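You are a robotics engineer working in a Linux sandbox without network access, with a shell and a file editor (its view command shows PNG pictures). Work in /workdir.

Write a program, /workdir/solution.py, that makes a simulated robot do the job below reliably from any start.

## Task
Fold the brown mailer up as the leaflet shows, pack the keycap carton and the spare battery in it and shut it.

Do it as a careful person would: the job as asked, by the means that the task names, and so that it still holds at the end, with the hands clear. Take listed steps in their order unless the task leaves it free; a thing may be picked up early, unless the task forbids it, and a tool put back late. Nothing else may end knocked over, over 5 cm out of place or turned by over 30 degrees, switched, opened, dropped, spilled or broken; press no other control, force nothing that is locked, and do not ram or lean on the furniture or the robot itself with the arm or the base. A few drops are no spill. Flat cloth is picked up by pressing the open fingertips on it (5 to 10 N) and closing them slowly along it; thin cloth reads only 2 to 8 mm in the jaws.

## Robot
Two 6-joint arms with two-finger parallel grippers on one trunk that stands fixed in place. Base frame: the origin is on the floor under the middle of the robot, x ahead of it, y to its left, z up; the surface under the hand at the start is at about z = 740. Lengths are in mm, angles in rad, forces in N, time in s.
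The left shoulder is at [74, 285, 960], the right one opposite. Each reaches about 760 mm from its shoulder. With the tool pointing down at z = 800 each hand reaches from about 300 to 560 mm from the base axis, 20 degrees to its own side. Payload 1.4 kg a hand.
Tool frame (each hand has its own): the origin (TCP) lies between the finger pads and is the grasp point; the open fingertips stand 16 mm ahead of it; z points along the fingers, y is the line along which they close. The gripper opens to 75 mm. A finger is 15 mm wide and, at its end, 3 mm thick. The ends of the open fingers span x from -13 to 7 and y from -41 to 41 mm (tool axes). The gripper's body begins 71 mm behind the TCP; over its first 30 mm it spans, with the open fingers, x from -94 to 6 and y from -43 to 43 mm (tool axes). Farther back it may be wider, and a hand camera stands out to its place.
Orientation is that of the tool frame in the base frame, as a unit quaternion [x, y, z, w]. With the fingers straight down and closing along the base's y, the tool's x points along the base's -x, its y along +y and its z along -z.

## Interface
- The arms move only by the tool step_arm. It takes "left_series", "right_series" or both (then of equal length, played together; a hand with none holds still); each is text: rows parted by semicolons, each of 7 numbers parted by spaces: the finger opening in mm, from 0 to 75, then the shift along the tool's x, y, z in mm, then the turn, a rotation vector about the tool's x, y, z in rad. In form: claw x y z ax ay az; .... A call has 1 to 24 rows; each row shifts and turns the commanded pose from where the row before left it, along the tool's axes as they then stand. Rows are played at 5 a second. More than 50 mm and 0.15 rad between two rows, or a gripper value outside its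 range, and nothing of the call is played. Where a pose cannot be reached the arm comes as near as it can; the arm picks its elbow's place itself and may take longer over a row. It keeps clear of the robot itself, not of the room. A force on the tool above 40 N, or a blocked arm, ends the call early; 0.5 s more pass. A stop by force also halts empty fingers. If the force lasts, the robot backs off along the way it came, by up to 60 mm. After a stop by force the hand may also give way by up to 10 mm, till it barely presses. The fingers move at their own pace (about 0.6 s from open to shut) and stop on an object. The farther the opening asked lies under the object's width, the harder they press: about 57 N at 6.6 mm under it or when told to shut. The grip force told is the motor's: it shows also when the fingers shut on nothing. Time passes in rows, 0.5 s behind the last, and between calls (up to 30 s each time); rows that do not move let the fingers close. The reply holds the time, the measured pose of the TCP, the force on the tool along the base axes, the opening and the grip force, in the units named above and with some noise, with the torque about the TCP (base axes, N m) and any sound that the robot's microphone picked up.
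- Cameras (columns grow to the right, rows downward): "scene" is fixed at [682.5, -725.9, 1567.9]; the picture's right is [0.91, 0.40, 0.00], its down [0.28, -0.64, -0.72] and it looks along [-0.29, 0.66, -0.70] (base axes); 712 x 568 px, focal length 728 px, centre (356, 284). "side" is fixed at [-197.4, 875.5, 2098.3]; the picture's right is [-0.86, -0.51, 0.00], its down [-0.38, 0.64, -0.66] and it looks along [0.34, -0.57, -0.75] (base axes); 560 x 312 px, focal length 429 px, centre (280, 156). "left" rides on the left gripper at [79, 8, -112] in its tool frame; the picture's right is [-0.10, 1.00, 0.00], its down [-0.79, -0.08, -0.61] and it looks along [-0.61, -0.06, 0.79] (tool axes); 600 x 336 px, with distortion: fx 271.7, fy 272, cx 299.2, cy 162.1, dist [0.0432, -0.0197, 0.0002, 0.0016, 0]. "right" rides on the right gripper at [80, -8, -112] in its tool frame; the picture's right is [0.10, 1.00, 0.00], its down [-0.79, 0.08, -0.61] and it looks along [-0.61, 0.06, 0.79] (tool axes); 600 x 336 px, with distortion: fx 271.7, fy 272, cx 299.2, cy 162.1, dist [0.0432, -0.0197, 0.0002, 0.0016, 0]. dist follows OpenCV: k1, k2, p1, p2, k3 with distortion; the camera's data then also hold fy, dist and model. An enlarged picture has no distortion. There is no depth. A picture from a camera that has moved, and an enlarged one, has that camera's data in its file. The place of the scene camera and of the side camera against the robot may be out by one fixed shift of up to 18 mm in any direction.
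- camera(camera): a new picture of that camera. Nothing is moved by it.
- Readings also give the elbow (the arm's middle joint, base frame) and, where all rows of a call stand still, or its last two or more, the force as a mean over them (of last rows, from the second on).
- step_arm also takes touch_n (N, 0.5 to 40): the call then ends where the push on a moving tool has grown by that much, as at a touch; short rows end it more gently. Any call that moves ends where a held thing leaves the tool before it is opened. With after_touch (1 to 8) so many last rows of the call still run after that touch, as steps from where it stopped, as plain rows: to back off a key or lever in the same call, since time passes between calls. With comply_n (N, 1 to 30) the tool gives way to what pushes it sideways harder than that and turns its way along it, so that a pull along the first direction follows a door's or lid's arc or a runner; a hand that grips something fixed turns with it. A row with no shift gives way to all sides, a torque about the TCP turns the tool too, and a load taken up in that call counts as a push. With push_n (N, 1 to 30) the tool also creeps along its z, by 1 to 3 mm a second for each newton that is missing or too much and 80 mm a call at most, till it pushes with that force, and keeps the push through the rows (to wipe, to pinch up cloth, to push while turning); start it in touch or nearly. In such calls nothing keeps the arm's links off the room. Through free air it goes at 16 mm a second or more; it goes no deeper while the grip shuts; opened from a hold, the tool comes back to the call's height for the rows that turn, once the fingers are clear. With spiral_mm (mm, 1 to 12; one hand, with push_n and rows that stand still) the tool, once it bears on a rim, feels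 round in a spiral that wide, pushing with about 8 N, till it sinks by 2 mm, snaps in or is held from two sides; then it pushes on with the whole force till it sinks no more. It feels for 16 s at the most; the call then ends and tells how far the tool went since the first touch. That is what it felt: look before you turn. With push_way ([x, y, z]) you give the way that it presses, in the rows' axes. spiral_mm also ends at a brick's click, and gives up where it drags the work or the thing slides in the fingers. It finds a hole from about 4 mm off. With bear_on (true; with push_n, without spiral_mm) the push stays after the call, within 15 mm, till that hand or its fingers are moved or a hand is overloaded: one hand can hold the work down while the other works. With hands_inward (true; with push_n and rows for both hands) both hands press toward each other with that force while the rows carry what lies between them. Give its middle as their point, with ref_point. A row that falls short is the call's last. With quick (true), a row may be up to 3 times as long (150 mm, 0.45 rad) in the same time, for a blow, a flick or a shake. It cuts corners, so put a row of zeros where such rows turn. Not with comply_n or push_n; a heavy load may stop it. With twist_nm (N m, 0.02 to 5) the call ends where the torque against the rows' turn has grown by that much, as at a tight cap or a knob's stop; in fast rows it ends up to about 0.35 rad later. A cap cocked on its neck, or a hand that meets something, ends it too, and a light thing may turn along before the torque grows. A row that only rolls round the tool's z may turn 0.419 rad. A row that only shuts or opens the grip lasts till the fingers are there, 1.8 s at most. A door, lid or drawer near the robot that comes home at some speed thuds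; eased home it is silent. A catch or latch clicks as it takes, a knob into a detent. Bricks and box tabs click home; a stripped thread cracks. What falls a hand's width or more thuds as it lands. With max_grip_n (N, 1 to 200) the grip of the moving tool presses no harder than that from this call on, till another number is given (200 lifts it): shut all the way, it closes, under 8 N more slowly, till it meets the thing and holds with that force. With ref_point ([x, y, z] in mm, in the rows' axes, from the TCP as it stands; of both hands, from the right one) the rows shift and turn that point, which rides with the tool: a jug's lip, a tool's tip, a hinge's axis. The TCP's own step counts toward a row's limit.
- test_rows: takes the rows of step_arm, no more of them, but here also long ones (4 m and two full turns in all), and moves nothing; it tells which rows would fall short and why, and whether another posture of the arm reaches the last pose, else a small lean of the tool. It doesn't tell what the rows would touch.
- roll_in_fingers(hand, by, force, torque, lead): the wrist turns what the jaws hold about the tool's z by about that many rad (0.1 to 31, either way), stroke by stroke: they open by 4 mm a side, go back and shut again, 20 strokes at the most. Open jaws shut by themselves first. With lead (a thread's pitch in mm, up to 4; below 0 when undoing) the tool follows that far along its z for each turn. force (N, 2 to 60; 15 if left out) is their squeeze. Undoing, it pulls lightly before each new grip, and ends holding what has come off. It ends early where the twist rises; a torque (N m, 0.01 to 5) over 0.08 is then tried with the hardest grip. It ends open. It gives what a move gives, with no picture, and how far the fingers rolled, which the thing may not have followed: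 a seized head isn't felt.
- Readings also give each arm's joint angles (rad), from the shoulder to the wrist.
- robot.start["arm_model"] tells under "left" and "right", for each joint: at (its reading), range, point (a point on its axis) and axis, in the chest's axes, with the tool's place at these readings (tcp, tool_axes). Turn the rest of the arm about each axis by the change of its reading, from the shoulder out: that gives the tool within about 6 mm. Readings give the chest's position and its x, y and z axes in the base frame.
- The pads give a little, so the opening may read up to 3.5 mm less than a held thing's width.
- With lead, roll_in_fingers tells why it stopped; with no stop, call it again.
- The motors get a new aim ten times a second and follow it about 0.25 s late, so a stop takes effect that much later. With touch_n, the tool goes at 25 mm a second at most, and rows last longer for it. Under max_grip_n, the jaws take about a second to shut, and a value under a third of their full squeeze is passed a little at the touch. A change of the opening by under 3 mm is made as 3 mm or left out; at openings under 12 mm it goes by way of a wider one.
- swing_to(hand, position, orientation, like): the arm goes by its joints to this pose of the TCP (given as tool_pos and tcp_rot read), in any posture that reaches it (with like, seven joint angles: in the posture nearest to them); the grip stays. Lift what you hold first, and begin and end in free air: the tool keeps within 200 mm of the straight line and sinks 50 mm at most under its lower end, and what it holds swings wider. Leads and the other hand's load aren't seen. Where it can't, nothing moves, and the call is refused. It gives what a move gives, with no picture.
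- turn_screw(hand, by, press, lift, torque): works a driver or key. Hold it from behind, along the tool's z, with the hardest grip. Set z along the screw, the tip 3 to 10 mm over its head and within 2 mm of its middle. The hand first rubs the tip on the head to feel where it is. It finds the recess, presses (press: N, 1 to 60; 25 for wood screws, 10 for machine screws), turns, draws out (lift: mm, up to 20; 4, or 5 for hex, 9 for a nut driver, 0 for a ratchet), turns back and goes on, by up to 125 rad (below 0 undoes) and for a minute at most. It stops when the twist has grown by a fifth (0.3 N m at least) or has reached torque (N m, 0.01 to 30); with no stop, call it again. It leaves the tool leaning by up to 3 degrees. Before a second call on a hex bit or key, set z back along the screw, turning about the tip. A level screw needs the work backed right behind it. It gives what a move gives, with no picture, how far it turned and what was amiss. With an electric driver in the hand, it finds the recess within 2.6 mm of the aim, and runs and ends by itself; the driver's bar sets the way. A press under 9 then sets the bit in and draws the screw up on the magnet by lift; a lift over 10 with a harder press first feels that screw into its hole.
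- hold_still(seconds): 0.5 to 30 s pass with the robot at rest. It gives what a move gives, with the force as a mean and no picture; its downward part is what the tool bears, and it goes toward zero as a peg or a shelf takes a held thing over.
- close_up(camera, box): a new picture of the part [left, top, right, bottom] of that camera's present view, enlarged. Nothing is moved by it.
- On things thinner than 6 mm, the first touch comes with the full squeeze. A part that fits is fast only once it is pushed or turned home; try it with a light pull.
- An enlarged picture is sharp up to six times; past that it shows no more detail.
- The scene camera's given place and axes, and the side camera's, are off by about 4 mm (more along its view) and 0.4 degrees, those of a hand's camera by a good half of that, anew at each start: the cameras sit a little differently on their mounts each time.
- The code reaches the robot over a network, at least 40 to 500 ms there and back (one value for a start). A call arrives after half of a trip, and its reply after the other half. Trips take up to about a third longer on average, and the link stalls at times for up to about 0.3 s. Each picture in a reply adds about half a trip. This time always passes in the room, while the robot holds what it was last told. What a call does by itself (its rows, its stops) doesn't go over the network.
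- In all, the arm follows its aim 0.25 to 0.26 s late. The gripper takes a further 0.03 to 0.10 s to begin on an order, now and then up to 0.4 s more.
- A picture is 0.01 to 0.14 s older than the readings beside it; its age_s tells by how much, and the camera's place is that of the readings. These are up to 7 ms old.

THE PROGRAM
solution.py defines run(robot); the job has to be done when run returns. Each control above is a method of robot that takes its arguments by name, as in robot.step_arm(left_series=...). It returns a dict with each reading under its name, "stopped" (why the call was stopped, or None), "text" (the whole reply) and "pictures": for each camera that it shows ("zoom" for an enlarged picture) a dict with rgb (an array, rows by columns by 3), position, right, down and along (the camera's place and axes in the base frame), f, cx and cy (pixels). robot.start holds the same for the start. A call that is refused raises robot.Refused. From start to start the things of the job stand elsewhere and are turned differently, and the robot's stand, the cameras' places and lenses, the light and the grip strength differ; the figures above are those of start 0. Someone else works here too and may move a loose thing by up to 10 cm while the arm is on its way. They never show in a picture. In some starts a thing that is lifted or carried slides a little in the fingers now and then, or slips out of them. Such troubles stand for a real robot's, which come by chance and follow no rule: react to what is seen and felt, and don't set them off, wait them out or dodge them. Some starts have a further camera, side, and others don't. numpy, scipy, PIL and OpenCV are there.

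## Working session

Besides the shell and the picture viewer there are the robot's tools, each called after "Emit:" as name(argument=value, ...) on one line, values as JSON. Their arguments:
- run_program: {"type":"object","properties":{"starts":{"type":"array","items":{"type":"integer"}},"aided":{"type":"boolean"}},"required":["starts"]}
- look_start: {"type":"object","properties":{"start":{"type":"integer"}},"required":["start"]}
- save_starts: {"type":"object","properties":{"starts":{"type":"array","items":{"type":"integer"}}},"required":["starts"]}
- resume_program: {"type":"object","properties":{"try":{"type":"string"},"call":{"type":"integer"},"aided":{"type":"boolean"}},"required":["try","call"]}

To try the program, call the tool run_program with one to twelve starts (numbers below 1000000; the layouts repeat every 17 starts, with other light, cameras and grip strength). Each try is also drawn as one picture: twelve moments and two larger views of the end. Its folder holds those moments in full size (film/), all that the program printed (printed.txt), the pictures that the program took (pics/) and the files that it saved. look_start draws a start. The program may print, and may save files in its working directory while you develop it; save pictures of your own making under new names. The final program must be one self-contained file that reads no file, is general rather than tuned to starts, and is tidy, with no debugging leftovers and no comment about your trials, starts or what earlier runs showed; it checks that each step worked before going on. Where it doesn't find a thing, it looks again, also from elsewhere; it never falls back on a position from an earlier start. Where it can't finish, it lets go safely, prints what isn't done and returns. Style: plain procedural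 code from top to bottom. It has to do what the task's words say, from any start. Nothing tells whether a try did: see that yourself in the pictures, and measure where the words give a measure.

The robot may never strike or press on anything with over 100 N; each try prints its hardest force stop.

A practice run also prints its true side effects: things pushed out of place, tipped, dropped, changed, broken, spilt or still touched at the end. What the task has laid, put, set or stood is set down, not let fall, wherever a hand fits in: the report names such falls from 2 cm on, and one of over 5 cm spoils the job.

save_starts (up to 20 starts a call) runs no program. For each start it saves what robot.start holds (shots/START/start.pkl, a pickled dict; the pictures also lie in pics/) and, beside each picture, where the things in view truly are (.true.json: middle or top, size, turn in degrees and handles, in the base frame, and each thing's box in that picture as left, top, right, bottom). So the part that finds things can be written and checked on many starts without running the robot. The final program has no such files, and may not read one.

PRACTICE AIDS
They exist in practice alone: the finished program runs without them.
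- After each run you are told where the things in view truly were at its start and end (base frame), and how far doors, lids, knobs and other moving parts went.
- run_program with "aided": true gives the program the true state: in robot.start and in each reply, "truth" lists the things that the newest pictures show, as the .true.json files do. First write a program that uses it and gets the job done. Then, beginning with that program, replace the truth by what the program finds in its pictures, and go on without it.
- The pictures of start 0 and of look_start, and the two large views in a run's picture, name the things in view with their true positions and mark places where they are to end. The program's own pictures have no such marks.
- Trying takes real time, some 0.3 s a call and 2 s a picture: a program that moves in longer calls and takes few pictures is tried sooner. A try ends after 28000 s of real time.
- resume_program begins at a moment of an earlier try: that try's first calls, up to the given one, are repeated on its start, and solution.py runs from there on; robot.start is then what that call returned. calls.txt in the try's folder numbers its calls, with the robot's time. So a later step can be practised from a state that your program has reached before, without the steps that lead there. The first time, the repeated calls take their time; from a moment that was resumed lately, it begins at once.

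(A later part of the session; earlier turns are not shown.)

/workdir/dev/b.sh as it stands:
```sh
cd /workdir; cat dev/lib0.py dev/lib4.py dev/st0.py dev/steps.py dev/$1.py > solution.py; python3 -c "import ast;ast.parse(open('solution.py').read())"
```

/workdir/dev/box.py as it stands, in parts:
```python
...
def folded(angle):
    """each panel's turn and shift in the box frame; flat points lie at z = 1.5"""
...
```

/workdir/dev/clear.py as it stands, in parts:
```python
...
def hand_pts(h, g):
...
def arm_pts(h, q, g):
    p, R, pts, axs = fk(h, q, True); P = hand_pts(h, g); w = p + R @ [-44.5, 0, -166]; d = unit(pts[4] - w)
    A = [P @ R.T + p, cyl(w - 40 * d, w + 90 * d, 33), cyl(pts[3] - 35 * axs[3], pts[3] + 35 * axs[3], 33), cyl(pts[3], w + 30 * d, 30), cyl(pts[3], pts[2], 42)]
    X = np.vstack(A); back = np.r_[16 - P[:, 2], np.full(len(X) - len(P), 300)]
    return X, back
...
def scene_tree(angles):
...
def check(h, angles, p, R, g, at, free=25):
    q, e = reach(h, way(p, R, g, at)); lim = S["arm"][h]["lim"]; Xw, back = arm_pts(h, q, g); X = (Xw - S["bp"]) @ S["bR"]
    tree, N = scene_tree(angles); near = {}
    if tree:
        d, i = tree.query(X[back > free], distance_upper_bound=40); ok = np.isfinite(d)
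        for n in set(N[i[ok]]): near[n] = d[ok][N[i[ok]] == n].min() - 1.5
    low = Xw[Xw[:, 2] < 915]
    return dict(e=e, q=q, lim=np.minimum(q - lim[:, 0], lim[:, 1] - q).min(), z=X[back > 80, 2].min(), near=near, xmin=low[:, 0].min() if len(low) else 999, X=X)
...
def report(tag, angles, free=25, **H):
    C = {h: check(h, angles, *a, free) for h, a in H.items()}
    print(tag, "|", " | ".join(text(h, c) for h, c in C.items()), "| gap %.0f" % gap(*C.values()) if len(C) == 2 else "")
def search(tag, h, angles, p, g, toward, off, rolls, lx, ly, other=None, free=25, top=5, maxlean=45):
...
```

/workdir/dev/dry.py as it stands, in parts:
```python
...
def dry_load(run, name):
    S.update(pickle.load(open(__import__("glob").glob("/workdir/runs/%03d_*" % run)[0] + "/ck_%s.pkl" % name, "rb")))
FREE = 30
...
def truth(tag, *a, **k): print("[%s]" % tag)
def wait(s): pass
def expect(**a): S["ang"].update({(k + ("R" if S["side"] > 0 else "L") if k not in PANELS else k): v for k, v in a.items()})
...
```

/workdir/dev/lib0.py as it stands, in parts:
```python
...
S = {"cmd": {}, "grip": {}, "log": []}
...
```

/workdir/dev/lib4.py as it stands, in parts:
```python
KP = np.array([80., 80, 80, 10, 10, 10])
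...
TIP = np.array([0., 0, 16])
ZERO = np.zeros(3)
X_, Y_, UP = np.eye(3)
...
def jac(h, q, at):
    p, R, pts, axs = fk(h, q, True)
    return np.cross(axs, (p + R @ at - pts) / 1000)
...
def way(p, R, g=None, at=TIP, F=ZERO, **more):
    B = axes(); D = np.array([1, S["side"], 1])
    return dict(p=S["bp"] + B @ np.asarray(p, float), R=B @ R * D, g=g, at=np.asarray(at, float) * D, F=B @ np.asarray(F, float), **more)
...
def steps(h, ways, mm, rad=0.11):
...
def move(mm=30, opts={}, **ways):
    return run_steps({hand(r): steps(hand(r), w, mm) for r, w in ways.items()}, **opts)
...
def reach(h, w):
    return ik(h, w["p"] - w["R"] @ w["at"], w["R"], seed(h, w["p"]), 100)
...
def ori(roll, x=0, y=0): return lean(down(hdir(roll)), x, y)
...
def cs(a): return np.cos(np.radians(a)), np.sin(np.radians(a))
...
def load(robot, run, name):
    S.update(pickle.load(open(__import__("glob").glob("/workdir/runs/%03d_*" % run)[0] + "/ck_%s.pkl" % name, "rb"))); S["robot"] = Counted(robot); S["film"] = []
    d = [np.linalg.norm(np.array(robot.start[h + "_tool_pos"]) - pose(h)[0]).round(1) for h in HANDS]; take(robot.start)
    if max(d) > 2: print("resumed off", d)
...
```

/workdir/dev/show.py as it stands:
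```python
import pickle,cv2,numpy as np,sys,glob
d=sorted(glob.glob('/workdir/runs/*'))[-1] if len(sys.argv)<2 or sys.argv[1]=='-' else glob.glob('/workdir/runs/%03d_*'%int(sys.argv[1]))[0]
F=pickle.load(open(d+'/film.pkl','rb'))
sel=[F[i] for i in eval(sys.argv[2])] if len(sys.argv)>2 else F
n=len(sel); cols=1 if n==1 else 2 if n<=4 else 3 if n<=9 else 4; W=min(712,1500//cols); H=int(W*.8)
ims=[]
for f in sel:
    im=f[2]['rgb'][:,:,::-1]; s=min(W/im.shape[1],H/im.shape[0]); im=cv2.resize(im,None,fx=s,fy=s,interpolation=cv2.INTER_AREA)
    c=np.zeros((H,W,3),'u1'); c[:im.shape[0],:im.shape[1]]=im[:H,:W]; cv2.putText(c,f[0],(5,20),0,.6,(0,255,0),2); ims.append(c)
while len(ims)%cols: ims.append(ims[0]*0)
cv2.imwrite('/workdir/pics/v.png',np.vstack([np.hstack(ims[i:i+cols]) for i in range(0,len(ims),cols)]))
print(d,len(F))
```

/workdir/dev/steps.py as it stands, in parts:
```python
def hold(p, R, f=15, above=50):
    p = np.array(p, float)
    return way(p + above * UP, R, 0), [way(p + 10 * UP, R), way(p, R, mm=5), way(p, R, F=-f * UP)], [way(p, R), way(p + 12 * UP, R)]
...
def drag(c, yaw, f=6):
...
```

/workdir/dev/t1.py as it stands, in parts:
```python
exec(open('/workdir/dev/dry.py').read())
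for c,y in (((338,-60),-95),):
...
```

Emit:
resume_program(try="038_start0", call=7, aided=true)

```text
start 0: the program ran to its end; ended at 110 s after 46 calls; force stops 0; side effects: none; picture: runs/046_start0/film.png
truly, at the start (base frame, mm): brown mailer middle [357.0, -96.0, 741.0], turned -88.0 degrees; keycap carton middle [335.0, -398.0, 748.0], turned -5.0 degrees; brown mailer inside top [361.0, -96.0, 743.0], turned -88.0 degrees; spare battery middle [322.0, 237.0, 749.0], turned -27.0 degrees; brown mailer left front ear middle [271.0, 10.0, 741.0], turned to -0.0 degrees (shut 90.0, open 0.0); brown mailer left outer wall middle [354.0, 23.0, 741.0], turned to -0.0 degrees (shut 90.0, open 0.0); brown mailer left wall top middle [353.0, 56.0, 741.0], turned to 0.0 degrees (shut 90.0, open 0.0); brown mailer left inner wall middle [352.0, 90.0, 741.0], turned to 0.0 degrees (shut 90.0, open 0.0); brown mailer front wall middle [273.0, -99.0, 741.0], turned to 0.0 degrees (shut 90.0, open 0.0); brown mailer left back ear middle [437.0, 15.0, 741.0], turned to 0.0 degrees (shut 90.0, open 0.0); brown mailer back wall middle [442.0, -94.0, 741.0], turned to -0.0 degrees (shut 90.0, open 0.0); brown mailer right front ear middle [277.0, -207.0, 741.0], turned to -0.0 degrees (shut 90.0, open 0.0); brown mailer left lid wing middle [522.0, 8.0, 741.0], turned to 0.0 degrees (shut 90.0, open 0.0); brown mailer right outer wall middle [360.0, -215.0, 741.0], turned to -0.0 degrees (shut 90.0, open 0.0); brown mailer lid middle [524.0, -92.0, 741.0], turned to -0.0 degrees (shut 90.0, open 0.0); brown mailer right back ear middle [443.0, -203.0, 741.0], turned to 0.0 degrees (shut 90.0, open 0.0)
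truly, at the end (base frame, mm): brown mailer middle [346.0, -66.0, 741.0], turned -90.0 degrees; keycap carton middle [335.0, -398.0, 748.0], turned -5.0 degrees; brown mailer inside top [350.0, -66.0, 743.0], turned -90.0 degrees; spare battery middle [322.0, 237.0, 749.0], turned -27.0 degrees; brown mailer front wall middle [283.0, -67.0, 770.0], turned to 73.3 degrees (shut 90.0, open 0.0); brown mailer right inner wall middle [346.0, -253.0, 742.0], turned to 0.1 degrees (shut 90.0, open 0.0); brown mailer back wall middle [404.0, -66.0, 772.0], turned to 82.5 degrees (shut 90.0, open 0.0); brown mailer right wall top middle [346.0, -219.0, 742.0], turned to -0.1 degrees (shut 90.0, open 0.0); brown mailer left outer wall middle [345.0, 53.0, 742.0], turned to 0.0 degrees (shut 90.0, open 0.0); brown mailer left front ear middle [281.0, 42.0, 769.0], turned to -6.0 degrees (shut 90.0, open 0.0); brown mailer left back ear middle [408.0, 42.0, 770.0], turned to -11.0 degrees (shut 90.0, open 0.0); brown mailer right front ear middle [281.0, -175.0, 769.0], turned to -6.0 degrees (shut 90.0, open 0.0); brown mailer right outer wall middle [346.0, -185.0, 742.0], turned to 0.1 degrees (shut 90.0, open 0.0); brown mailer left wall top middle [345.0, 86.0, 742.0], turned to -0.2 degrees (shut 90.0, open 0.0); brown mailer right back ear middle [408.0, -175.0, 770.0], turned to -10.9 degrees (shut 90.0, open 0.0); brown mailer lid middle [432.0, -66.0, 849.0], turned to -20.0 degrees (shut 90.0, open 0.0)
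truly, parts that move: brown mailer left front ear turns from 90 (shut) to 0 (open) degrees: -0 at the start, -17.4 to -0 on the way, -6 at the end; brown mailer left outer wall turns from 90 (shut) to 0 (open) degrees: -0 at the start, -0 to 0.2 on the way, 0 at the end; brown mailer left wall top turns from 90 (shut) to 0 (open) degrees: 0 at the start, -0.2 to 0 on the way, -0.2 at the end; brown mailer left inner wall turns from 90 (shut) to 0 (open) degrees: 0 at the start, 0 to 0.2 on the way, 0.2 at the end; brown mailer front wall turns from 90 (shut) to 0 (open) degrees: 0 at the start, 0 to 142.6 on the way, 73.3 at the end; brown mailer left back ear turns from 90 (shut) to 0 (open) degrees: 0 at the start, -24.8 to 0.1 on the way, -11 at the end; brown mailer back wall turns from 90 (shut) to 0 (open) degrees: -0 at the start, -0 to 145.4 on the way, 82.5 at the end; brown mailer right front ear turns from 90 (shut) to 0 (open) degrees: -0 at the start, -17.4 to -0 on the way, -6 at the end
table 0.11831408964167167
[touch t=24 #13] box [1 1 0] +1  | H -16 33 1 (-0 -4 -14 |17|) W 52 -112 1 (0.2 7.5 -2.8)
[rocked t=27 #15] box [1 1 1] +1 front=5 | H -16 34 0 (-0 -4 -14 |19|) W 53 -110 1 (-0.1 7.1 -1.9)
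[yawed t=29 #17] box [2 3 0] +2 front=5 | H -17 34 1 (-0 -4 -15 |18|) W 55 -105 1 (-0.4 6.7 -2.2)
[front 30 t=32 #19] box [3 3 2] +3 tilt 2 back=2 front=22 | H -16 35 1 (0 -4 -15 |19|) W 56 -99 24 (-0.0 6.3 3.7)
[front 55 t=33 #21] box [3 3 1] +3 front=46 | H -16 35 1 (0 -4 -15 |18|) W 50 -56 46 (-0.0 5.1 1.7)
[front 90 t=35 #23] box [3 3 1] +3 front=91 | H -16 37 1 (0 -3 -15 |16|) W 49 -25 55 (1.6 3.9 1.6)
[front pressed t=38 #25] box [3 4 0] +3 front=141 fearL=-12 fearR=-12 | H -16 38 1 (0 -3 -15 |16|) W 56 11 38 (0.0 5.6 -8.4)
[front held t=50 #27] box [3 4 0] +3 front=143 fearL=-17 fearR=-17 | H -16 38 1 (0 -3 -15 |15|) W 56 13 37 (0.3 5.4 -7.6)
[front rest t=54 #29] box [3 4 0] +3 front=85 fearL=-6 fearR=-6 | H -18 37 1 (1 -1 -16 |15|) W 51 -64 103 (0.8 -0.4 1.3)
[back 22 t=71 #36] box [1 0 0] +0 back=13 front=75 fearL=-6 lid=11 fearR=-6 wingR=7 | H -9 -14 5 (2 3 -18 |16|) W 78 167 58 (-1.3 -5.8 0.8)
[back peak t=73 #38] box [1 0 0] +0 back=24 front=75 fearL=-6 lid=14 fearR=-6 wingR=9 | H -9 -14 5 (2 3 -18 |16|) W 79 151 87 (-1.5 -5.6 -0.4)
[back lifted t=76 #40] box [1 0 0] +0 back=4 front=75 fearL=-6 lid=-2 fearR=-6 | H -10 -17 4 (1 1 -19 |20|) W 93 185 47 (-0.5 -0.3 0.0)
[back pressed t=89 #44] box [0 0 0] +0 back=142 front=74 bearL=-14 fearL=-6 lid=-36 bearR=-14 fearR=-6 wingR=1 | H -11 -17 4 (1 1 -19 |19|) W 68 4 40 (-2.2 -5.8 -11.6)
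[back held t=102 #46] box [0 0 0] +0 back=145 front=74 bearL=-25 fearL=-6 lid=-42 bearR=-25 fearR=-6 wingR=1 | H -11 -17 4 (1 1 -20 |21|) W 67 3 38 (-1.5 -5.7 -10.0)
[back rest t=107 #50] box [0 0 0] +0 back=140 front=74 bearL=-15 fearL=-6 lid=-32 bearR=-15 fearR=-6 wingR=1 | H -11 -17 4 (1 1 -20 |17|) W 189 -15 54 (0.4 -0.2 0.8)
[walls t=110 #53] box [-1  2  0] +1 back=82 front=73 bearL=-11 fearL=-6 lid=-20 bearR=-11 fearR=-6 | H -28 -8 8 (-0 -0 1 |3|) W 190 -22 54 (0.4 -0.2 1.2)
```

```bash
cd /workdir; python3 dev/show.py - "[-4,-3,-2,-1]"
```

```text
/workdir/runs/046_start0 18
```

View /workdir/pics/v.png

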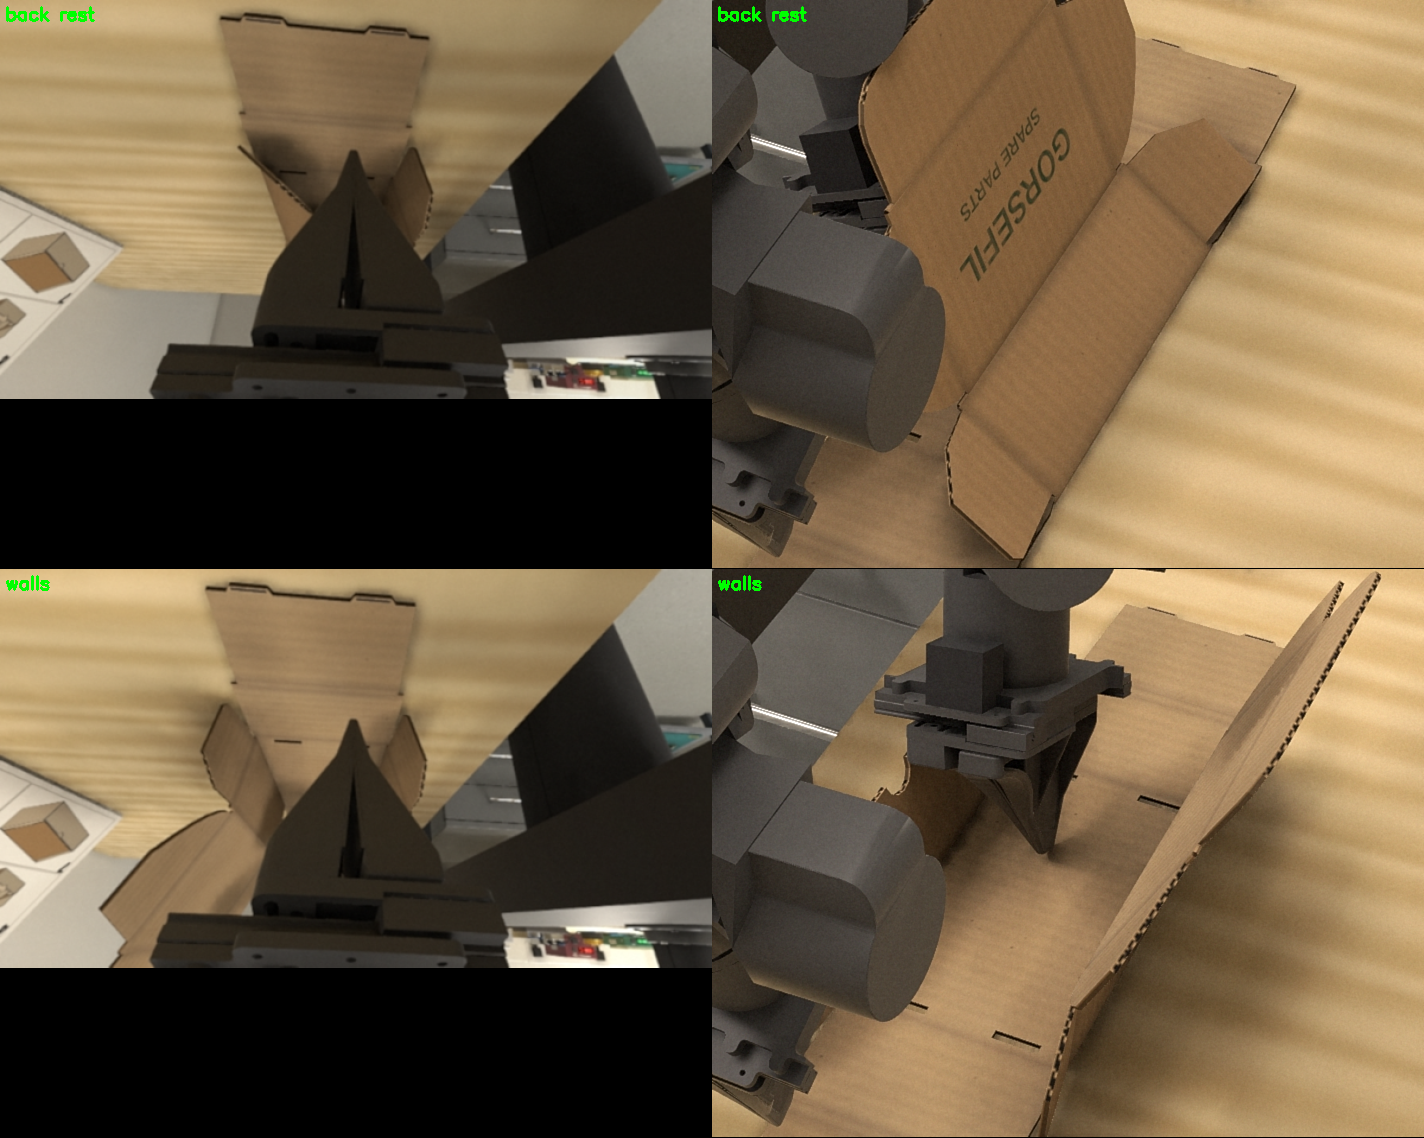

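```bash
cd /workdir; cat > dev/t2.py <<'E'
exec(open('/workdir/dev/dry.py').read())
dry_load(46, 53); S['side']=1
ang=dict(front=76,back=82,lid=-20,fearL=-6,fearR=-6,bearL=-11,bearR=-11)
def ear_pt(wall,phi,r=36,s=16):
    Q,t=folded(ang)[wall]; c,sn=cs(phi); return Q@[85+r*c,(54+s)*(1 if wall=='back' else -1),1.5+r*sn]+t
import sys
for R,p in ((ori(180,-25,-5),[-55,-5,2]),(ori(270,-15,-10),[-45,-20,2]),(ori(225,-20,-10),[-45,-10,2])):
    report('hold',ang,left=(np.array(p,float),R,0,TIP))
H=check('left',ang,np.array([-55,-5,2.]),ori(180,-25,-5),0,TIP)
for wall,e in (('front','fearR'),('back','bearR')):
  for phi in (-25,30,80,120,150):
    a=dict(ang); a[e]=max(phi+12,-8)
    if wall=='back': a['fearR']=88
    search('%s %d %s'%(wall,phi,ear_pt(wall,phi)),'right',a,ear_pt(wall,phi,40 if phi<0 else 36),0,X_,0,(-150,-120,-90,-45,0,45),(0,15,30,42),(-35,-20,0,20,35),other=H,free=14,top=4,maxlean=50)
E
time python3 dev/t2.py
```

```text
hold | l e0 lim1.11 q3=1.95 z72 x278  
hold | l e0 lim1.18 q3=1.88 z73 x199 wingL:14 
hold | l e0 lim1.20 q3=1.86 z74 x240 lid:15 
front -25 [117.6 -72.6  13.3]
   1 roll 0 lean 42 -20 : r e0 lim0.09 q3=2.96 z40 x171 fearR:3 gap115
   0 roll -90 lean 42 20 : r e0 lim0.83 q3=2.11 z23 x204 fearR:0 gap146
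   0 roll 45 lean 30 0 : r e0 lim0.01 q3=2.75 z71 x175 fearR:0 gap104
   -0 roll -45 lean 42 0 : r e0 lim0.55 q3=2.51 z50 x192 fearR:-0 gap115
front 30 [116.2 -40.4  21.4]
   9 roll -150 lean 42 -20 : r e0 lim0.41 q3=2.64 z20 x192 fearR:9 gap142
   7 roll -150 lean 30 -20 : r e0 lim0.34 q3=2.72 z47 x189 fearR:7 gap128
   5 roll -150 lean 42 0 : r e0 lim0.71 q3=2.34 z17 x238 fearR:5 gap142
   4 roll -120 lean 42 0 : r e0 lim0.76 q3=2.29 z30 x203 fearR:4 gap143
front 80 [ 91.3 -23.5  25.6]
   12 roll -90 lean 42 -20 : r e0 lim0.50 q3=2.55 z59 x183 fearR:12 gap120
   11 roll -90 lean 42 0 : r e0 lim0.81 q3=2.23 z61 x216 wingR:11 fearR:13 gap122
   11 roll -120 lean 42 0 : r e0 lim0.80 q3=2.24 z34 x220 fearR:11 gap119
   11 roll -150 lean 42 0 : r e0 lim0.75 q3=2.30 z21 x256 fearR:11 gap118
front 120 [ 67.  -27.6  24.6]
   11 roll -45 lean 42 0 : r e0 lim0.74 q3=2.31 z62 x239 fearR:11 gap65
   11 roll -120 lean 42 0 : r e0 lim0.77 q3=2.28 z33 x216 fearR:11 gap98
   11 roll -150 lean 30 20 : r e0 lim0.83 q3=1.98 z40 x301 bearR:11 fearR:12 wingR:13 gap77
   10 roll -150 lean 42 0 : r e0 lim0.71 q3=2.34 z20 x252 fearR:10 gap97
front 150 [ 53.8 -40.4  21.4]
   7 roll 0 lean 42 20 : r e0 lim0.77 q3=2.15 z44 x287 wingR:7 fearR:12 gap40
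   6 roll -90 lean 42 0 : r e0 lim0.73 q3=2.32 z57 x199 fearR:6 gap84
   6 roll 0 lean 42 0 : r e0 lim0.56 q3=2.49 z51 x260 fearR:6 front:10 gap47
   5 roll -90 lean 30 0 : r e0 lim0.78 q3=2.27 z75 x199 fearR:5 gap64
back -25 [117.6  71.3  15.2]
   7 roll -90 lean 0 20 : r e0 lim0.20 q3=0.99 z61 x372 bearR:7 wingR:8 lid:8 gap112
   6 roll -150 lean 15 20 : r e0 lim0.40 q3=1.32 z51 x403 bearR:6 wingR:15 gap91
   5 roll -90 lean 30 20 : r e0 lim0.38 q3=1.20 z38 x358 bearR:5 wingR:7 gap150
   5 roll -90 lean 42 20 : r e0 lim0.41 q3=1.24 z25 x351 bearR:5 gapinf
back 30 [116.2  38.4  19.8]
   8 roll -90 lean 42 20 : r e0 lim0.54 q3=1.50 z30 x316 wingR:8 bearR:8 gapinf
   7 roll -150 lean 15 35 : r e0 lim0.11 q3=1.14 z29 x381 wingR:7 bearR:7 gap87
   7 roll -150 lean 30 20 : r e0 lim0.57 q3=1.60 z35 x366 bearR:7 wingR:13 gap115
   6 roll -120 lean 30 35 : r e0 lim0.12 q3=1.09 z16 x376 bearR:10 wingR:12 gap146
back 80 [91.3 21.1 22.3]
   11 roll -120 lean 42 0 : r e0 lim0.80 q3=2.03 z31 x264 wingR:11 bearR:12 gap123
   11 roll -90 lean 42 -35 : r e0 lim0.45 q3=2.60 z48 x208 bearR:11 gap113
   11 roll -120 lean 42 -20 : r e0 lim0.69 q3=2.37 z46 x228 bearR:11 gap123
   11 roll -150 lean 42 -20 : r e0 lim0.64 q3=2.42 z21 x254 bearR:11 gap115
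back 120 [67.  25.4 21.7]
   10 roll -120 lean 42 -35 : r e0 lim0.46 q3=2.59 z46 x211 fearR:10 bearR:13 gap95
   10 roll -150 lean 42 -20 : r e0 lim0.64 q3=2.41 z20 x258 bearR:14 fearR:14 gap92
   10 roll -150 lean 30 -20 : r e0 lim0.61 q3=2.45 z47 x255 fearR:10 bearR:11 gap64
   8 roll 45 lean 30 0 : r e0 lim0.11 q3=2.29 z80 x275 bearR:8 fearR:15 gap42
back 150 [53.8 38.4 19.8]
   9 roll 0 lean 42 -20 : r e0 lim0.59 q3=2.46 z47 x285 bearR:9 gap39
   6 roll -150 lean 42 -35 : r e0 lim0.48 q3=2.57 z21 x244 fearR:6 bearR:7 back:9 gap63
   5 roll -120 lean 15 -35 : r e0 lim0.54 q3=2.51 z67 x219 bearR:5 fearR:6 lid:12 back:15 wingR:15 gap42
   4 roll -45 lean 42 -35 : r e0 lim0.49 q3=2.56 z30 x262 bearR:4 fearR:7 lid:15 gap51
real	0m12.044s
user	0m12.029s
sys	0m0.069s
```

```bash
cd /workdir; cat >> dev/steps.py <<'E'
def ang(n): return S["ang"].get(n if n in PANELS else n + "RL"[S["side"] < 0], 0)
def model():
    return folded({n: ang(n[:-1] if n[-1] == "R" else n) for n in PANELS})
def ear(wall, rows, secs):
    e = wall[0] + "ear"; Q, t = model()[wall]; sg = 1 if wall == "back" else -1
    def P(phi, r, s, roll, x, y, f=0, **k):
        c, sn = cs(phi)
        return way(Q @ [85 + r * c, sg * (54 + s), 1.5 + r * sn] + t, ori(roll, x, y), 0, F=f * Q @ [-sn, 0, c], **k)
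    W = [P(*r) for r in rows]
    move(work=W[:2]); truth(e + " start", upd=False)
    for w, r in zip(W[2:], rows[2:]):
        expect(**{e: r[0] + 25 if r[0] < 100 else 120}); move(mm=10, work=[w]); truth("%s %d" % (e, r[0]), upd=False)
    wait(secs); truth(e + " held", ("work", "scene"), upd=False)
    expect(**{e: 135}); move(mm=12, work=[P(*r[:6]) for r in rows[-2:-3:-1]]); expect(**{e: 90})
    move(mm=15, work=[P(*rows[-3][:6]), P(60, 60, 25, *rows[-3][3:6]), P(35, 100, 40, *rows[-3][3:6])]); truth(e + " rest")
FEAR = [(-22, 95, 30, -140, 28, 0), (-42, 48, 20, -140, 28, 0), (-10, 38, 18, -140, 28, 0, 1), (35, 36, 16, -125, 30, 0, 2), (80, 36, 16, -100, 32, 0, 2.3), (120, 36, 15, -80, 32, 5, 2.3), (155, 36, 15, -60, 30, 10, 2.3)]
BEAR = [(-14, 95, 20, -110, 25, 15), (-36, 45, 15, -110, 22, 18), (-10, 38, 15, -110, 25, 18, 1), (35, 36, 15, -110, 32, 12, 2), (80, 36, 15, -115, 35, -8, 2.3), (120, 36, 15, -125, 30, -22, 2.3), (155, 36, 15, -135, 22, -32, 2.3)]
def ears(secs=4):
    h0, h1, h2 = hold([-55, -5, 2], ori(180, -25, -5), 16)
    move(hold=h1, work=[way([200, 0, 70], ori(-60, 25, 0), 0)])
    ear("back", BEAR, secs); ear("front", FEAR, secs)
E
cat > dev/t2.py <<'E'
exec(open('/workdir/dev/dry.py').read())
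dry_load(46, 53); FREE=16
ears()
E
python3 dev/t2.py | grep -v '^\['
```

```text
  line 93 rows 10       
  line 83 rows 11       
  line 85 rows 2       r:wingR 6@1
  line 85 rows 3       r:wingR -1@0
  line 85 rows 3       r:wingR 2@0
  line 85 rows 3       r:wingR 1@0 r:bearR 5@2
  line 85 rows 3  gap37@2     r:bearR -1@0 r:wingR 1@0 r:back 7@2
  line 87 rows 3       r:bearR 0@0 r:wingR 2@2 r:back 9@0
  line 88 rows 9       r:bearR -1@0 r:wingR 1@0
  line 83 rows 7      x170 r:fearR 5@6
  line 85 rows 3      x181 r:fearR 2@2
  line 85 rows 3       
  line 85 rows 4       r:wingR 9@3
  line 85 rows 4       r:bearR 0@3 r:wingR 2@3 r:fearR 3@3
  line 85 rows 4  gap27@3     r:fearR -1@3 r:bearR -1@0 r:wingR 0@2 r:lid 8@2
  line 87 rows 4  gap39@0     r:fearR -1@0 r:bearR -1@2 r:wingR 0@0 r:lid 8@0
  line 88 rows 10       r:fearR -1@0 r:bearR 1@0 r:wingR 5@0
```

```bash
cd /workdir; cat > dev/plan.py <<'E'
exec(open('/workdir/dev/dry.py').read())
def options(h, angles, p, g, at, rolls, lx, ly, other, free, target, slack, maxlean, extra=None, F=ZERO):
    tree, N = scene_tree(angles); P = hand_pts(h, g); back = 16 - P[:, 2]; out = []; tg = np.isin(N, target); D = np.array([1, S["side"], 1])
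    ot = [cKDTree(o["X"]) for o in other]; q0 = None
    for r, x, y in itertools.product(rolls, lx, ly):
        R = ori(r, x, y)
        if -R[2, 2] < np.cos(np.radians(maxlean)): continue
        a = at(R) if callable(at) else at; X = (P - a) @ R.T + p
        sc = min(15, X[back > 80, 2].min() - 10); why = "z"
        if extra:
            e = extra(R)
            if e < sc: sc, why = e, "extra"
        if sc < -3: continue
        d, i = tree.query(X[back > free], distance_upper_bound=20); ok = np.isfinite(d)
        if ok.any():
            v = d[ok] - 1.5 + slack * tg[i[ok]]; k = v.argmin()
            if v[k] < sc: sc, why = v[k], N[i[ok]][k]
        if sc < 0: continue
        w = way(p, R, g, a, F); q, e = reach(h, w)
        if e > 1: continue
        qs = q + jac(h, q, w["at"]) @ w["F"] / KP
        lim = S["arm"][h]["lim"]; Xw, bk = arm_pts(h, q, g); X = (Xw - S["bp"]) @ S["bR"]; low = Xw[Xw[:, 2] < 915]
        d, i = tree.query(X[bk == 300], distance_upper_bound=20)
        for v, n in [(np.minimum(qs - lim[:, 0], lim[:, 1] - qs).min() * 70, "lim"), (low[:, 0].min() - 175 if len(low) else 99, "body"), (d.min() - 1.5, "arm"), (X[bk == 300, 2].min() - 15, "armz"), ((12.5 - np.degrees(abs(qs - q).max())) * 5, "dq")] + [(t.query(X, distance_upper_bound=60)[0].min() - 22, "gap") for t in ot]:
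            if v < sc: sc, why = v, n
        out.append((sc, (r, x, y), R, why))
    return out
def best_path(layers, lam=2., names=None):
    cost = np.array([np.exp(-o[0] / 4) for o in layers[0]]); bp = []
    for a, b in zip(layers, layers[1:]):
        A = np.array([o[2].ravel() for o in a]); B = np.array([o[2].ravel() for o in b])
        C = cost[:, None] + lam * .1 * np.arccos(np.clip((A @ B.T - 1) / 2, -1, 1)) ** 2
        bp.append(C.argmin(0)); cost = C.min(0) + np.array([np.exp(-o[0] / 4) for o in b])
    k = cost.argmin(); path = [k]
    for b in bp[::-1]: k = b[k]; path.append(k)
    for j, (L, k) in enumerate(zip(layers, path[::-1])): print("  ", names[j] if names else j, L[k][1], "%.0f %s" % (L[k][0], L[k][3]), "(best %.0f of %d)" % (max(o[0] for o in L), len(L)))
ROLLS = range(-165, 76, 20); LEANS = range(-40, 51, 10)
E
cat > dev/t2.py <<'E'
exec(open('/workdir/dev/plan.py').read())
dry_load(46, 53); S['side']=1
ang0=dict(front=76,back=82,lid=-20,fearL=-6,fearR=-6,bearL=-11,bearR=-11)
def ear_pt(wall,phi,r=36,s=16):
    Q,t=folded(ang0)[wall]; c,sn=cs(phi); return Q@[85+r*c,(54+s)*(1 if wall=='back' else -1),1.5+r*sn]+t
H=check('left',ang0,np.array([-60,-5,2.]),ori(180,-25,-5),0,TIP)
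wall,e,oth=sys.argv[1],sys.argv[2],eval(sys.argv[3]); L=[]; phis=(-36,-10,35,80,120,152)
for phi in phis:
    a={**ang0,**oth}; a[e]=max(phi+12,-8); p=ear_pt(wall,phi,44 if phi<-20 else 37,18)
    L.append(options('right',[a,dict(a,lid=-12,back=85)],p,0,TIP,ROLLS,LEANS[3:],LEANS[:-1],[H],16,[e],4 if phi>-20 else 0,50))
print(sys.argv[1:]); best_path(L,names=phis)
E
(python3 dev/t2.py back bearR "{}" > /tmp/a; python3 dev/t2.py front fearR "dict(bearR=88)" >> /tmp/a) & (python3 dev/t2.py front fearR "{}" > /tmp/b; python3 dev/t2.py back bearR "dict(fearR=88)" >> /tmp/b); wait; cat /tmp/a /tmp/b
```

```text
['back', 'bearR', '{}']
   -36 (-165, 30, 20) 14 bearR (best 14 of 106)
   -10 (-165, 30, 30) 10 bearR (best 10 of 209)
   35 (-165, 40, 10) 11 bearR (best 14 of 276)
   80 (-165, 40, -10) 13 z (best 15 of 272)
   120 (-165, 30, -20) 13 bearR (best 15 of 232)
   152 (-165, 30, -30) 12 back (best 14 of 165)
['front', 'fearR', 'dict(bearR=88)']
   -36 (-165, 30, -10) 7 fearR (best 7 of 192)
   -10 (-165, 30, -20) 6 fearR (best 6 of 506)
   35 (-165, 40, -10) 10 fearR (best 13 of 476)
   80 (-165, 40, 0) 15 z (best 15 of 402)
   120 (-165, 40, 10) 15 z (best 15 of 363)
   152 (-165, 40, 10) 12 fearR (best 13 of 257)
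['front', 'fearR', '{}']
   -36 (-165, 30, -10) 7 fearR (best 7 of 192)
   -10 (-165, 30, -20) 6 fearR (best 6 of 507)
   35 (-165, 40, -10) 10 fearR (best 13 of 473)
   80 (-165, 40, 0) 15 z (best 15 of 401)
   120 (-165, 40, 10) 15 z (best 15 of 363)
   152 (-165, 40, 10) 12 fearR (best 13 of 258)
['back', 'bearR', 'dict(fearR=88)']
   -36 (-165, 30, 20) 14 bearR (best 14 of 106)
   -10 (-165, 30, 30) 10 bearR (best 10 of 201)
   35 (-165, 30, 20) 11 bearR (best 14 of 269)
   80 (-165, 40, 0) 13 wingR (best 15 of 254)
   120 (-165, 40, -10) 12 wingR (best 14 of 214)
   152 (-165, 40, -20) 6 wingR (best 12 of 159)
```

```bash
cd /workdir; python3 - <<'E'
s=open('dev/steps.py').read()
a=s.index("FEAR = "); 
s=s[:a]+'''FEAR = [(-22, 95, 30, -160, 30, -5), (-42, 48, 20, -160, 30, -10), (-10, 38, 18, -160, 30, -18, 1), (35, 37, 18, -160, 34, -12, 2), (80, 37, 18, -160, 35, 0, 2.3), (120, 37, 18, -160, 35, 10, 2.3), (155, 37, 18, -160, 35, 14, 2.3)]
BEAR = [(-14, 95, 22, -160, 28, 18), (-38, 46, 18, -160, 28, 22), (-10, 38, 18, -160, 28, 25, 1), (35, 37, 18, -160, 34, 10, 2), (80, 37, 18, -160, 35, -10, 2.3), (120, 37, 18, -160, 30, -20, 2.3), (155, 37, 18, -160, 30, -28, 2.3)]
def ears(secs=4):
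    h0, h1, h2 = hold([-55, -5, 2], ori(180, -25, -8), 16, 90)
    move(hold=[way([-170, -10, 100], ori(180, -25, -8), 0), h0] + h1, work=[way([200, 0, 70], ori(-100, 25, 0), 0), way([190, 60, 45], ori(-160, 28, 10), 0)])
    ear("back", BEAR, secs); ear("front", FEAR, secs)
    move(hold=h2 + [h0, way([-170, -10, 100], ori(180, -25, -8), 0)], work=[way([190, -30, 100], ori(-90, 25, 0), 0), way([170, -10, 100], ori(0, 25, -8), 0)])
'''
s=s.replace('''    for w, r in zip(W[2:], rows[2:]):
        expect(**{e: r[0] + 25 if r[0] < 100 else 120}); move(mm=10, work=[w]); truth("%s %d" % (e, r[0]), upd=False)''','''    for w, r in zip(W[2:], rows[2:]):
        expect(**{e: r[0] + 15}); move(mm=10, work=[w])
        if r[0] in (35, 120, 155): truth("%s %d" % (e, r[0]), upd=False)''')
open('dev/steps.py','w').write(s)
E
cat > dev/e19.py <<'E'
def seq():
    move(hold=[way([-50, -5, 90], ori(180, -25, -10)), way([-170, -10, 100], ori(180, -25, -8))])
    for k in range(2): wait(30); truth("waited", ("scene",))
    drag(np.array([378, 0]), -90)
    ears(4); S["side"] = -1; ears(10)
def main(robot):
    load(robot, 46, 53); seq()
E
cat > dev/t2.py <<'E'
exec(open('/workdir/dev/dry.py').read()); exec(open('/workdir/dev/e19.py').read())
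dry_load(46, 53); FREE=16
seq()
E
python3 dev/t2.py | grep -v '^\[' | awk 'NF>4'; sh dev/b.sh e19
```

```text
  line 85 rows 3     z30  r:bearR 6@2
  line 85 rows 3       r:bearR 8@2
  line 85 rows 3  gap41@2     r:bearR 8@2 r:back 10@2
  line 88 rows 2       r:bearR 3@0
  line 89 rows 8       r:bearR -1@0
  line 85 rows 3       r:fearR 2@2
  line 85 rows 3       r:fearR 7@2
  line 88 rows 2       r:fearR 2@0
  line 89 rows 8       r:fearR -0@0
  line 94 rows 27       r:fearR -1@8 r:bearR 3@10
  line 85 rows 3     z30  l:bearL 6@2
  line 85 rows 3       l:bearL 8@2
  line 85 rows 3  gap41@2     l:bearL 8@2 l:back 10@2
  line 88 rows 2       l:bearL 3@0
  line 89 rows 8       l:bearL -1@0
  line 85 rows 3       l:fearL 2@2
  line 85 rows 3       l:fearL 7@2
  line 88 rows 2       l:fearL 2@0
  line 89 rows 8       l:fearL -0@0
  line 96 rows 27       r:fearR -0@0 r:bearR 3@0
```

```bash
cd /workdir; sed -i 's/hold(\[-55, -5, 2\], ori(180, -25, -8), 16, 90)/hold([-46, -3, 2], ori(180, -20, -8), 16, 90)/' dev/steps.py; python3 dev/t2.py | grep -v '^\[' | grep -E 'gap|line 9'; sh dev/b.sh e19
```

```text
  line 94 rows 26       
  line 85 rows 3  gap25@2 CMD43@2    r:bearR 8@2 r:back 10@2
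  line 88 rows 2  gap36@0     r:bearR 3@0
  line 96 rows 27       
  line 94 rows 27       r:fearR 9@10
  line 85 rows 3  gap25@2 CMD44@2    l:bearL 8@2 l:back 10@2
  line 88 rows 2  gap36@0     l:bearL 3@0
  line 96 rows 27       r:fearR 9@0
```

Emit:
resume_program(try="046_start0", call=53, aided=true)

```text
start 0: the program crashed; ended at 194 s after 15 calls; force stops 0; side effects: spares box is still touched; picture: runs/047_start0/film.png
truly, at the start (base frame, mm): brown mailer middle [357.0, -96.0, 741.0], turned -88.0 degrees; keycap carton middle [335.0, -398.0, 748.0], turned -5.0 degrees; brown mailer inside top [361.0, -96.0, 743.0], turned -88.0 degrees; spare battery middle [322.0, 237.0, 749.0], turned -27.0 degrees; brown mailer left front ear middle [271.0, 10.0, 741.0], turned to -0.0 degrees (shut 90.0, open 0.0); brown mailer left outer wall middle [354.0, 23.0, 741.0], turned to -0.0 degrees (shut 90.0, open 0.0); brown mailer left wall top middle [353.0, 56.0, 741.0], turned to 0.0 degrees (shut 90.0, open 0.0); brown mailer left inner wall middle [352.0, 90.0, 741.0], turned to 0.0 degrees (shut 90.0, open 0.0); brown mailer front wall middle [273.0, -99.0, 741.0], turned to 0.0 degrees (shut 90.0, open 0.0); brown mailer left back ear middle [437.0, 15.0, 741.0], turned to 0.0 degrees (shut 90.0, open 0.0); brown mailer back wall middle [442.0, -94.0, 741.0], turned to -0.0 degrees (shut 90.0, open 0.0); brown mailer right front ear middle [277.0, -207.0, 741.0], turned to -0.0 degrees (shut 90.0, open 0.0); brown mailer left lid wing middle [522.0, 8.0, 741.0], turned to 0.0 degrees (shut 90.0, open 0.0); brown mailer right outer wall middle [360.0, -215.0, 741.0], turned to -0.0 degrees (shut 90.0, open 0.0); brown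 mailer lid middle [524.0, -92.0, 741.0], turned to -0.0 degrees (shut 90.0, open 0.0); brown mailer right back ear middle [443.0, -203.0, 741.0], turned to 0.0 degrees (shut 90.0, open 0.0)
truly, at the end (base frame, mm): brown mailer middle [376.0, -4.0, 741.0], turned -90.0 degrees; keycap carton middle [335.0, -398.0, 748.0], turned -5.0 degrees; brown mailer inside top [380.0, -4.0, 743.0], turned -90.0 degrees; spare battery middle [322.0, 243.0, 749.0], turned -19.0 degrees; brown mailer left outer wall middle [375.0, 115.0, 742.0], turned to 0.0 degrees (shut 90.0, open 0.0); brown mailer front wall middle [313.0, -4.0, 770.0], turned to 73.3 degrees (shut 90.0, open 0.0); brown mailer left front ear middle [310.0, 104.0, 769.0], turned to -6.0 degrees (shut 90.0, open 0.0); brown mailer back wall middle [437.0, -3.0, 771.0], turned to 76.3 degrees (shut 90.0, open 0.0); brown mailer right inner wall middle [377.0, -190.0, 742.0], turned to 0.2 degrees (shut 90.0, open 0.0); brown mailer left back ear middle [440.0, 105.0, 769.0], turned to -11.0 degrees (shut 90.0, open 0.0); brown mailer right back ear middle [442.0, -112.0, 769.0], turned to -10.9 degrees (shut 90.0, open 0.0); brown mailer right wall top middle [377.0, -157.0, 742.0], turned to -0.1 degrees (shut 90.0, open 0.0); brown mailer left wall top middle [375.0, 149.0, 742.0], turned to -0.2 degrees (shut 90.0, open 0.0); brown mailer right lid wing middle [474.0, -103.0, 845.0], turned to 1.2 degrees (shut 90.0, open 0.0); brown mailer right outer wall middle [377.0, -123.0, 742.0], turned to 0.1 degrees (shut 90.0, open 0.0); brown mailer left inner wall middle [375.0, 182.0, 742.0], turned to 0.2 degrees (shut 90.0, open 0.0)
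truly, parts that move: brown mailer left front ear turns from 90 (shut) to 0 (open) degrees: -0 at the start, -17.4 to -0 on the way, -6 at the end; brown mailer left outer wall turns from 90 (shut) to 0 (open) degrees: -0 at the start, -0 to 0.2 on the way, 0 at the end; brown mailer left wall top turns from 90 (shut) to 0 (open) degrees: 0 at the start, -0.2 to 0 on the way, -0.2 at the end; brown mailer left inner wall turns from 90 (shut) to 0 (open) degrees: 0 at the start, 0 to 0.2 on the way, 0.2 at the end; brown mailer front wall turns from 90 (shut) to 0 (open) degrees: 0 at the start, 0 to 142.6 on the way, 73.3 at the end; brown mailer left back ear turns from 90 (shut) to 0 (open) degrees: 0 at the start, -24.8 to 0.1 on the way, -11 at the end; brown mailer back wall turns from 90 (shut) to 0 (open) degrees: -0 at the start, -0 to 145.4 on the way, 76.3 at the end; brown mailer right front ear turns from 90 (shut) to 0 (open) degrees: -0 at the start, -17.4 to -0 on the way, -6 at the end
[waited t=143 #56] box [0 0 0] +0 bearL=-11 fearL=-6 bearR=-11 fearR=-6 wingR=1 | H -170 -12 97 (-1 -1 3 |2|) W 189 -23 54 (0.6 -0.3 2.4)
[waited t=174 #58] box [0 0 0] +0 bearL=-11 fearL=-6 bearR=-11 fearR=-6 wingR=1 | H -170 -13 97 (-1 -1 3 |2|) W 189 -23 54 (0.6 -0.3 2.6)
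[dragged t=179 #61] box [20 -7  0] +0 bearL=-11 fearL=-6 bearR=-11 fearR=-6 wingR=1 | H -185 -7 32 (-1 0 0 |3|) W 152 -7 33 (-0.5 -0.3 -1.2)
[dragged t=183 #63] box [ 8 -2  1] -1 bearL=-11 fearL=-6 bearR=-11 fearR=-6 wingR=1 | H -174 -19 31 (-1 0 1 |3|) W 164 -13 33 (-0.4 -0.1 -0.9)
[dragged t=186 #65] box [ 6 -1  1] -1 bearL=-11 fearL=-6 bearR=-11 fearR=-6 wingR=1 | H -171 -17 32 (-1 0 2 |3|) W 167 -12 33 (-0.3 -0.1 -0.8)
Traceback (most recent call last):
  File "solution.py", line 245, in run
    try: main(robot)
         ~~~~^^^^^^^
  File "solution.py", line 351, in main
    load(robot, 46, 53); seq()
                         ~~~^^
  File "solution.py", line 349, in seq
    ears(4); S["side"] = -1; ears(10)
    ~~~~^^^
  File "solution.py", line 343, in ears
    ear("back", BEAR, secs); ear("front", FEAR, secs)
    ~~~^^^^^^^^^^^^^^^^^^^^
  File "solution.py", line 326, in ear
    e = wall[0] + "ear"; Q, t = model()[wall]; sg = 1 if wall == "back" else -1
                                ~~~~~^^
  File "solution.py", line 324, in model
    return folded({n: ang(n[:-1] if n[-1] == "R" else n) for n in PANELS})
           ^^^^^^
NameError: name 'folded' is not defined
```

```bash
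cd /workdir; sed -i 's#dev/st0.py dev/steps.py#dev/st0.py dev/box.py dev/steps.py#' dev/b.sh; tail -4 runs/047_start0/calls.txt; python3 - <<'E'
import pickle
for f in pickle.load(open('runs/047_start0/film.pkl','rb')): print(f[0],[(t['name'][13:],t.get('now')) for t in f[3] if 'wall' in t['name'] and t.get('now',0)>5], len(f[3]))
E
cat > dev/e19.py <<'E'
def seq():
    expect(back=76); S["ang"]["back"] = 76
    ears(4); S["side"] = -1; ears(10)
def main(robot):
    load(robot, 47, 65); seq()
E
sh dev/b.sh e19
```

```text
65 186.4 s camera
66 187.3 s step_arm
67 192.8 s step_arm
68 193.8 s step_arm
waited [] 16
waited [] 16
dragged [] 16
dragged [] 16
dragged [] 16
```

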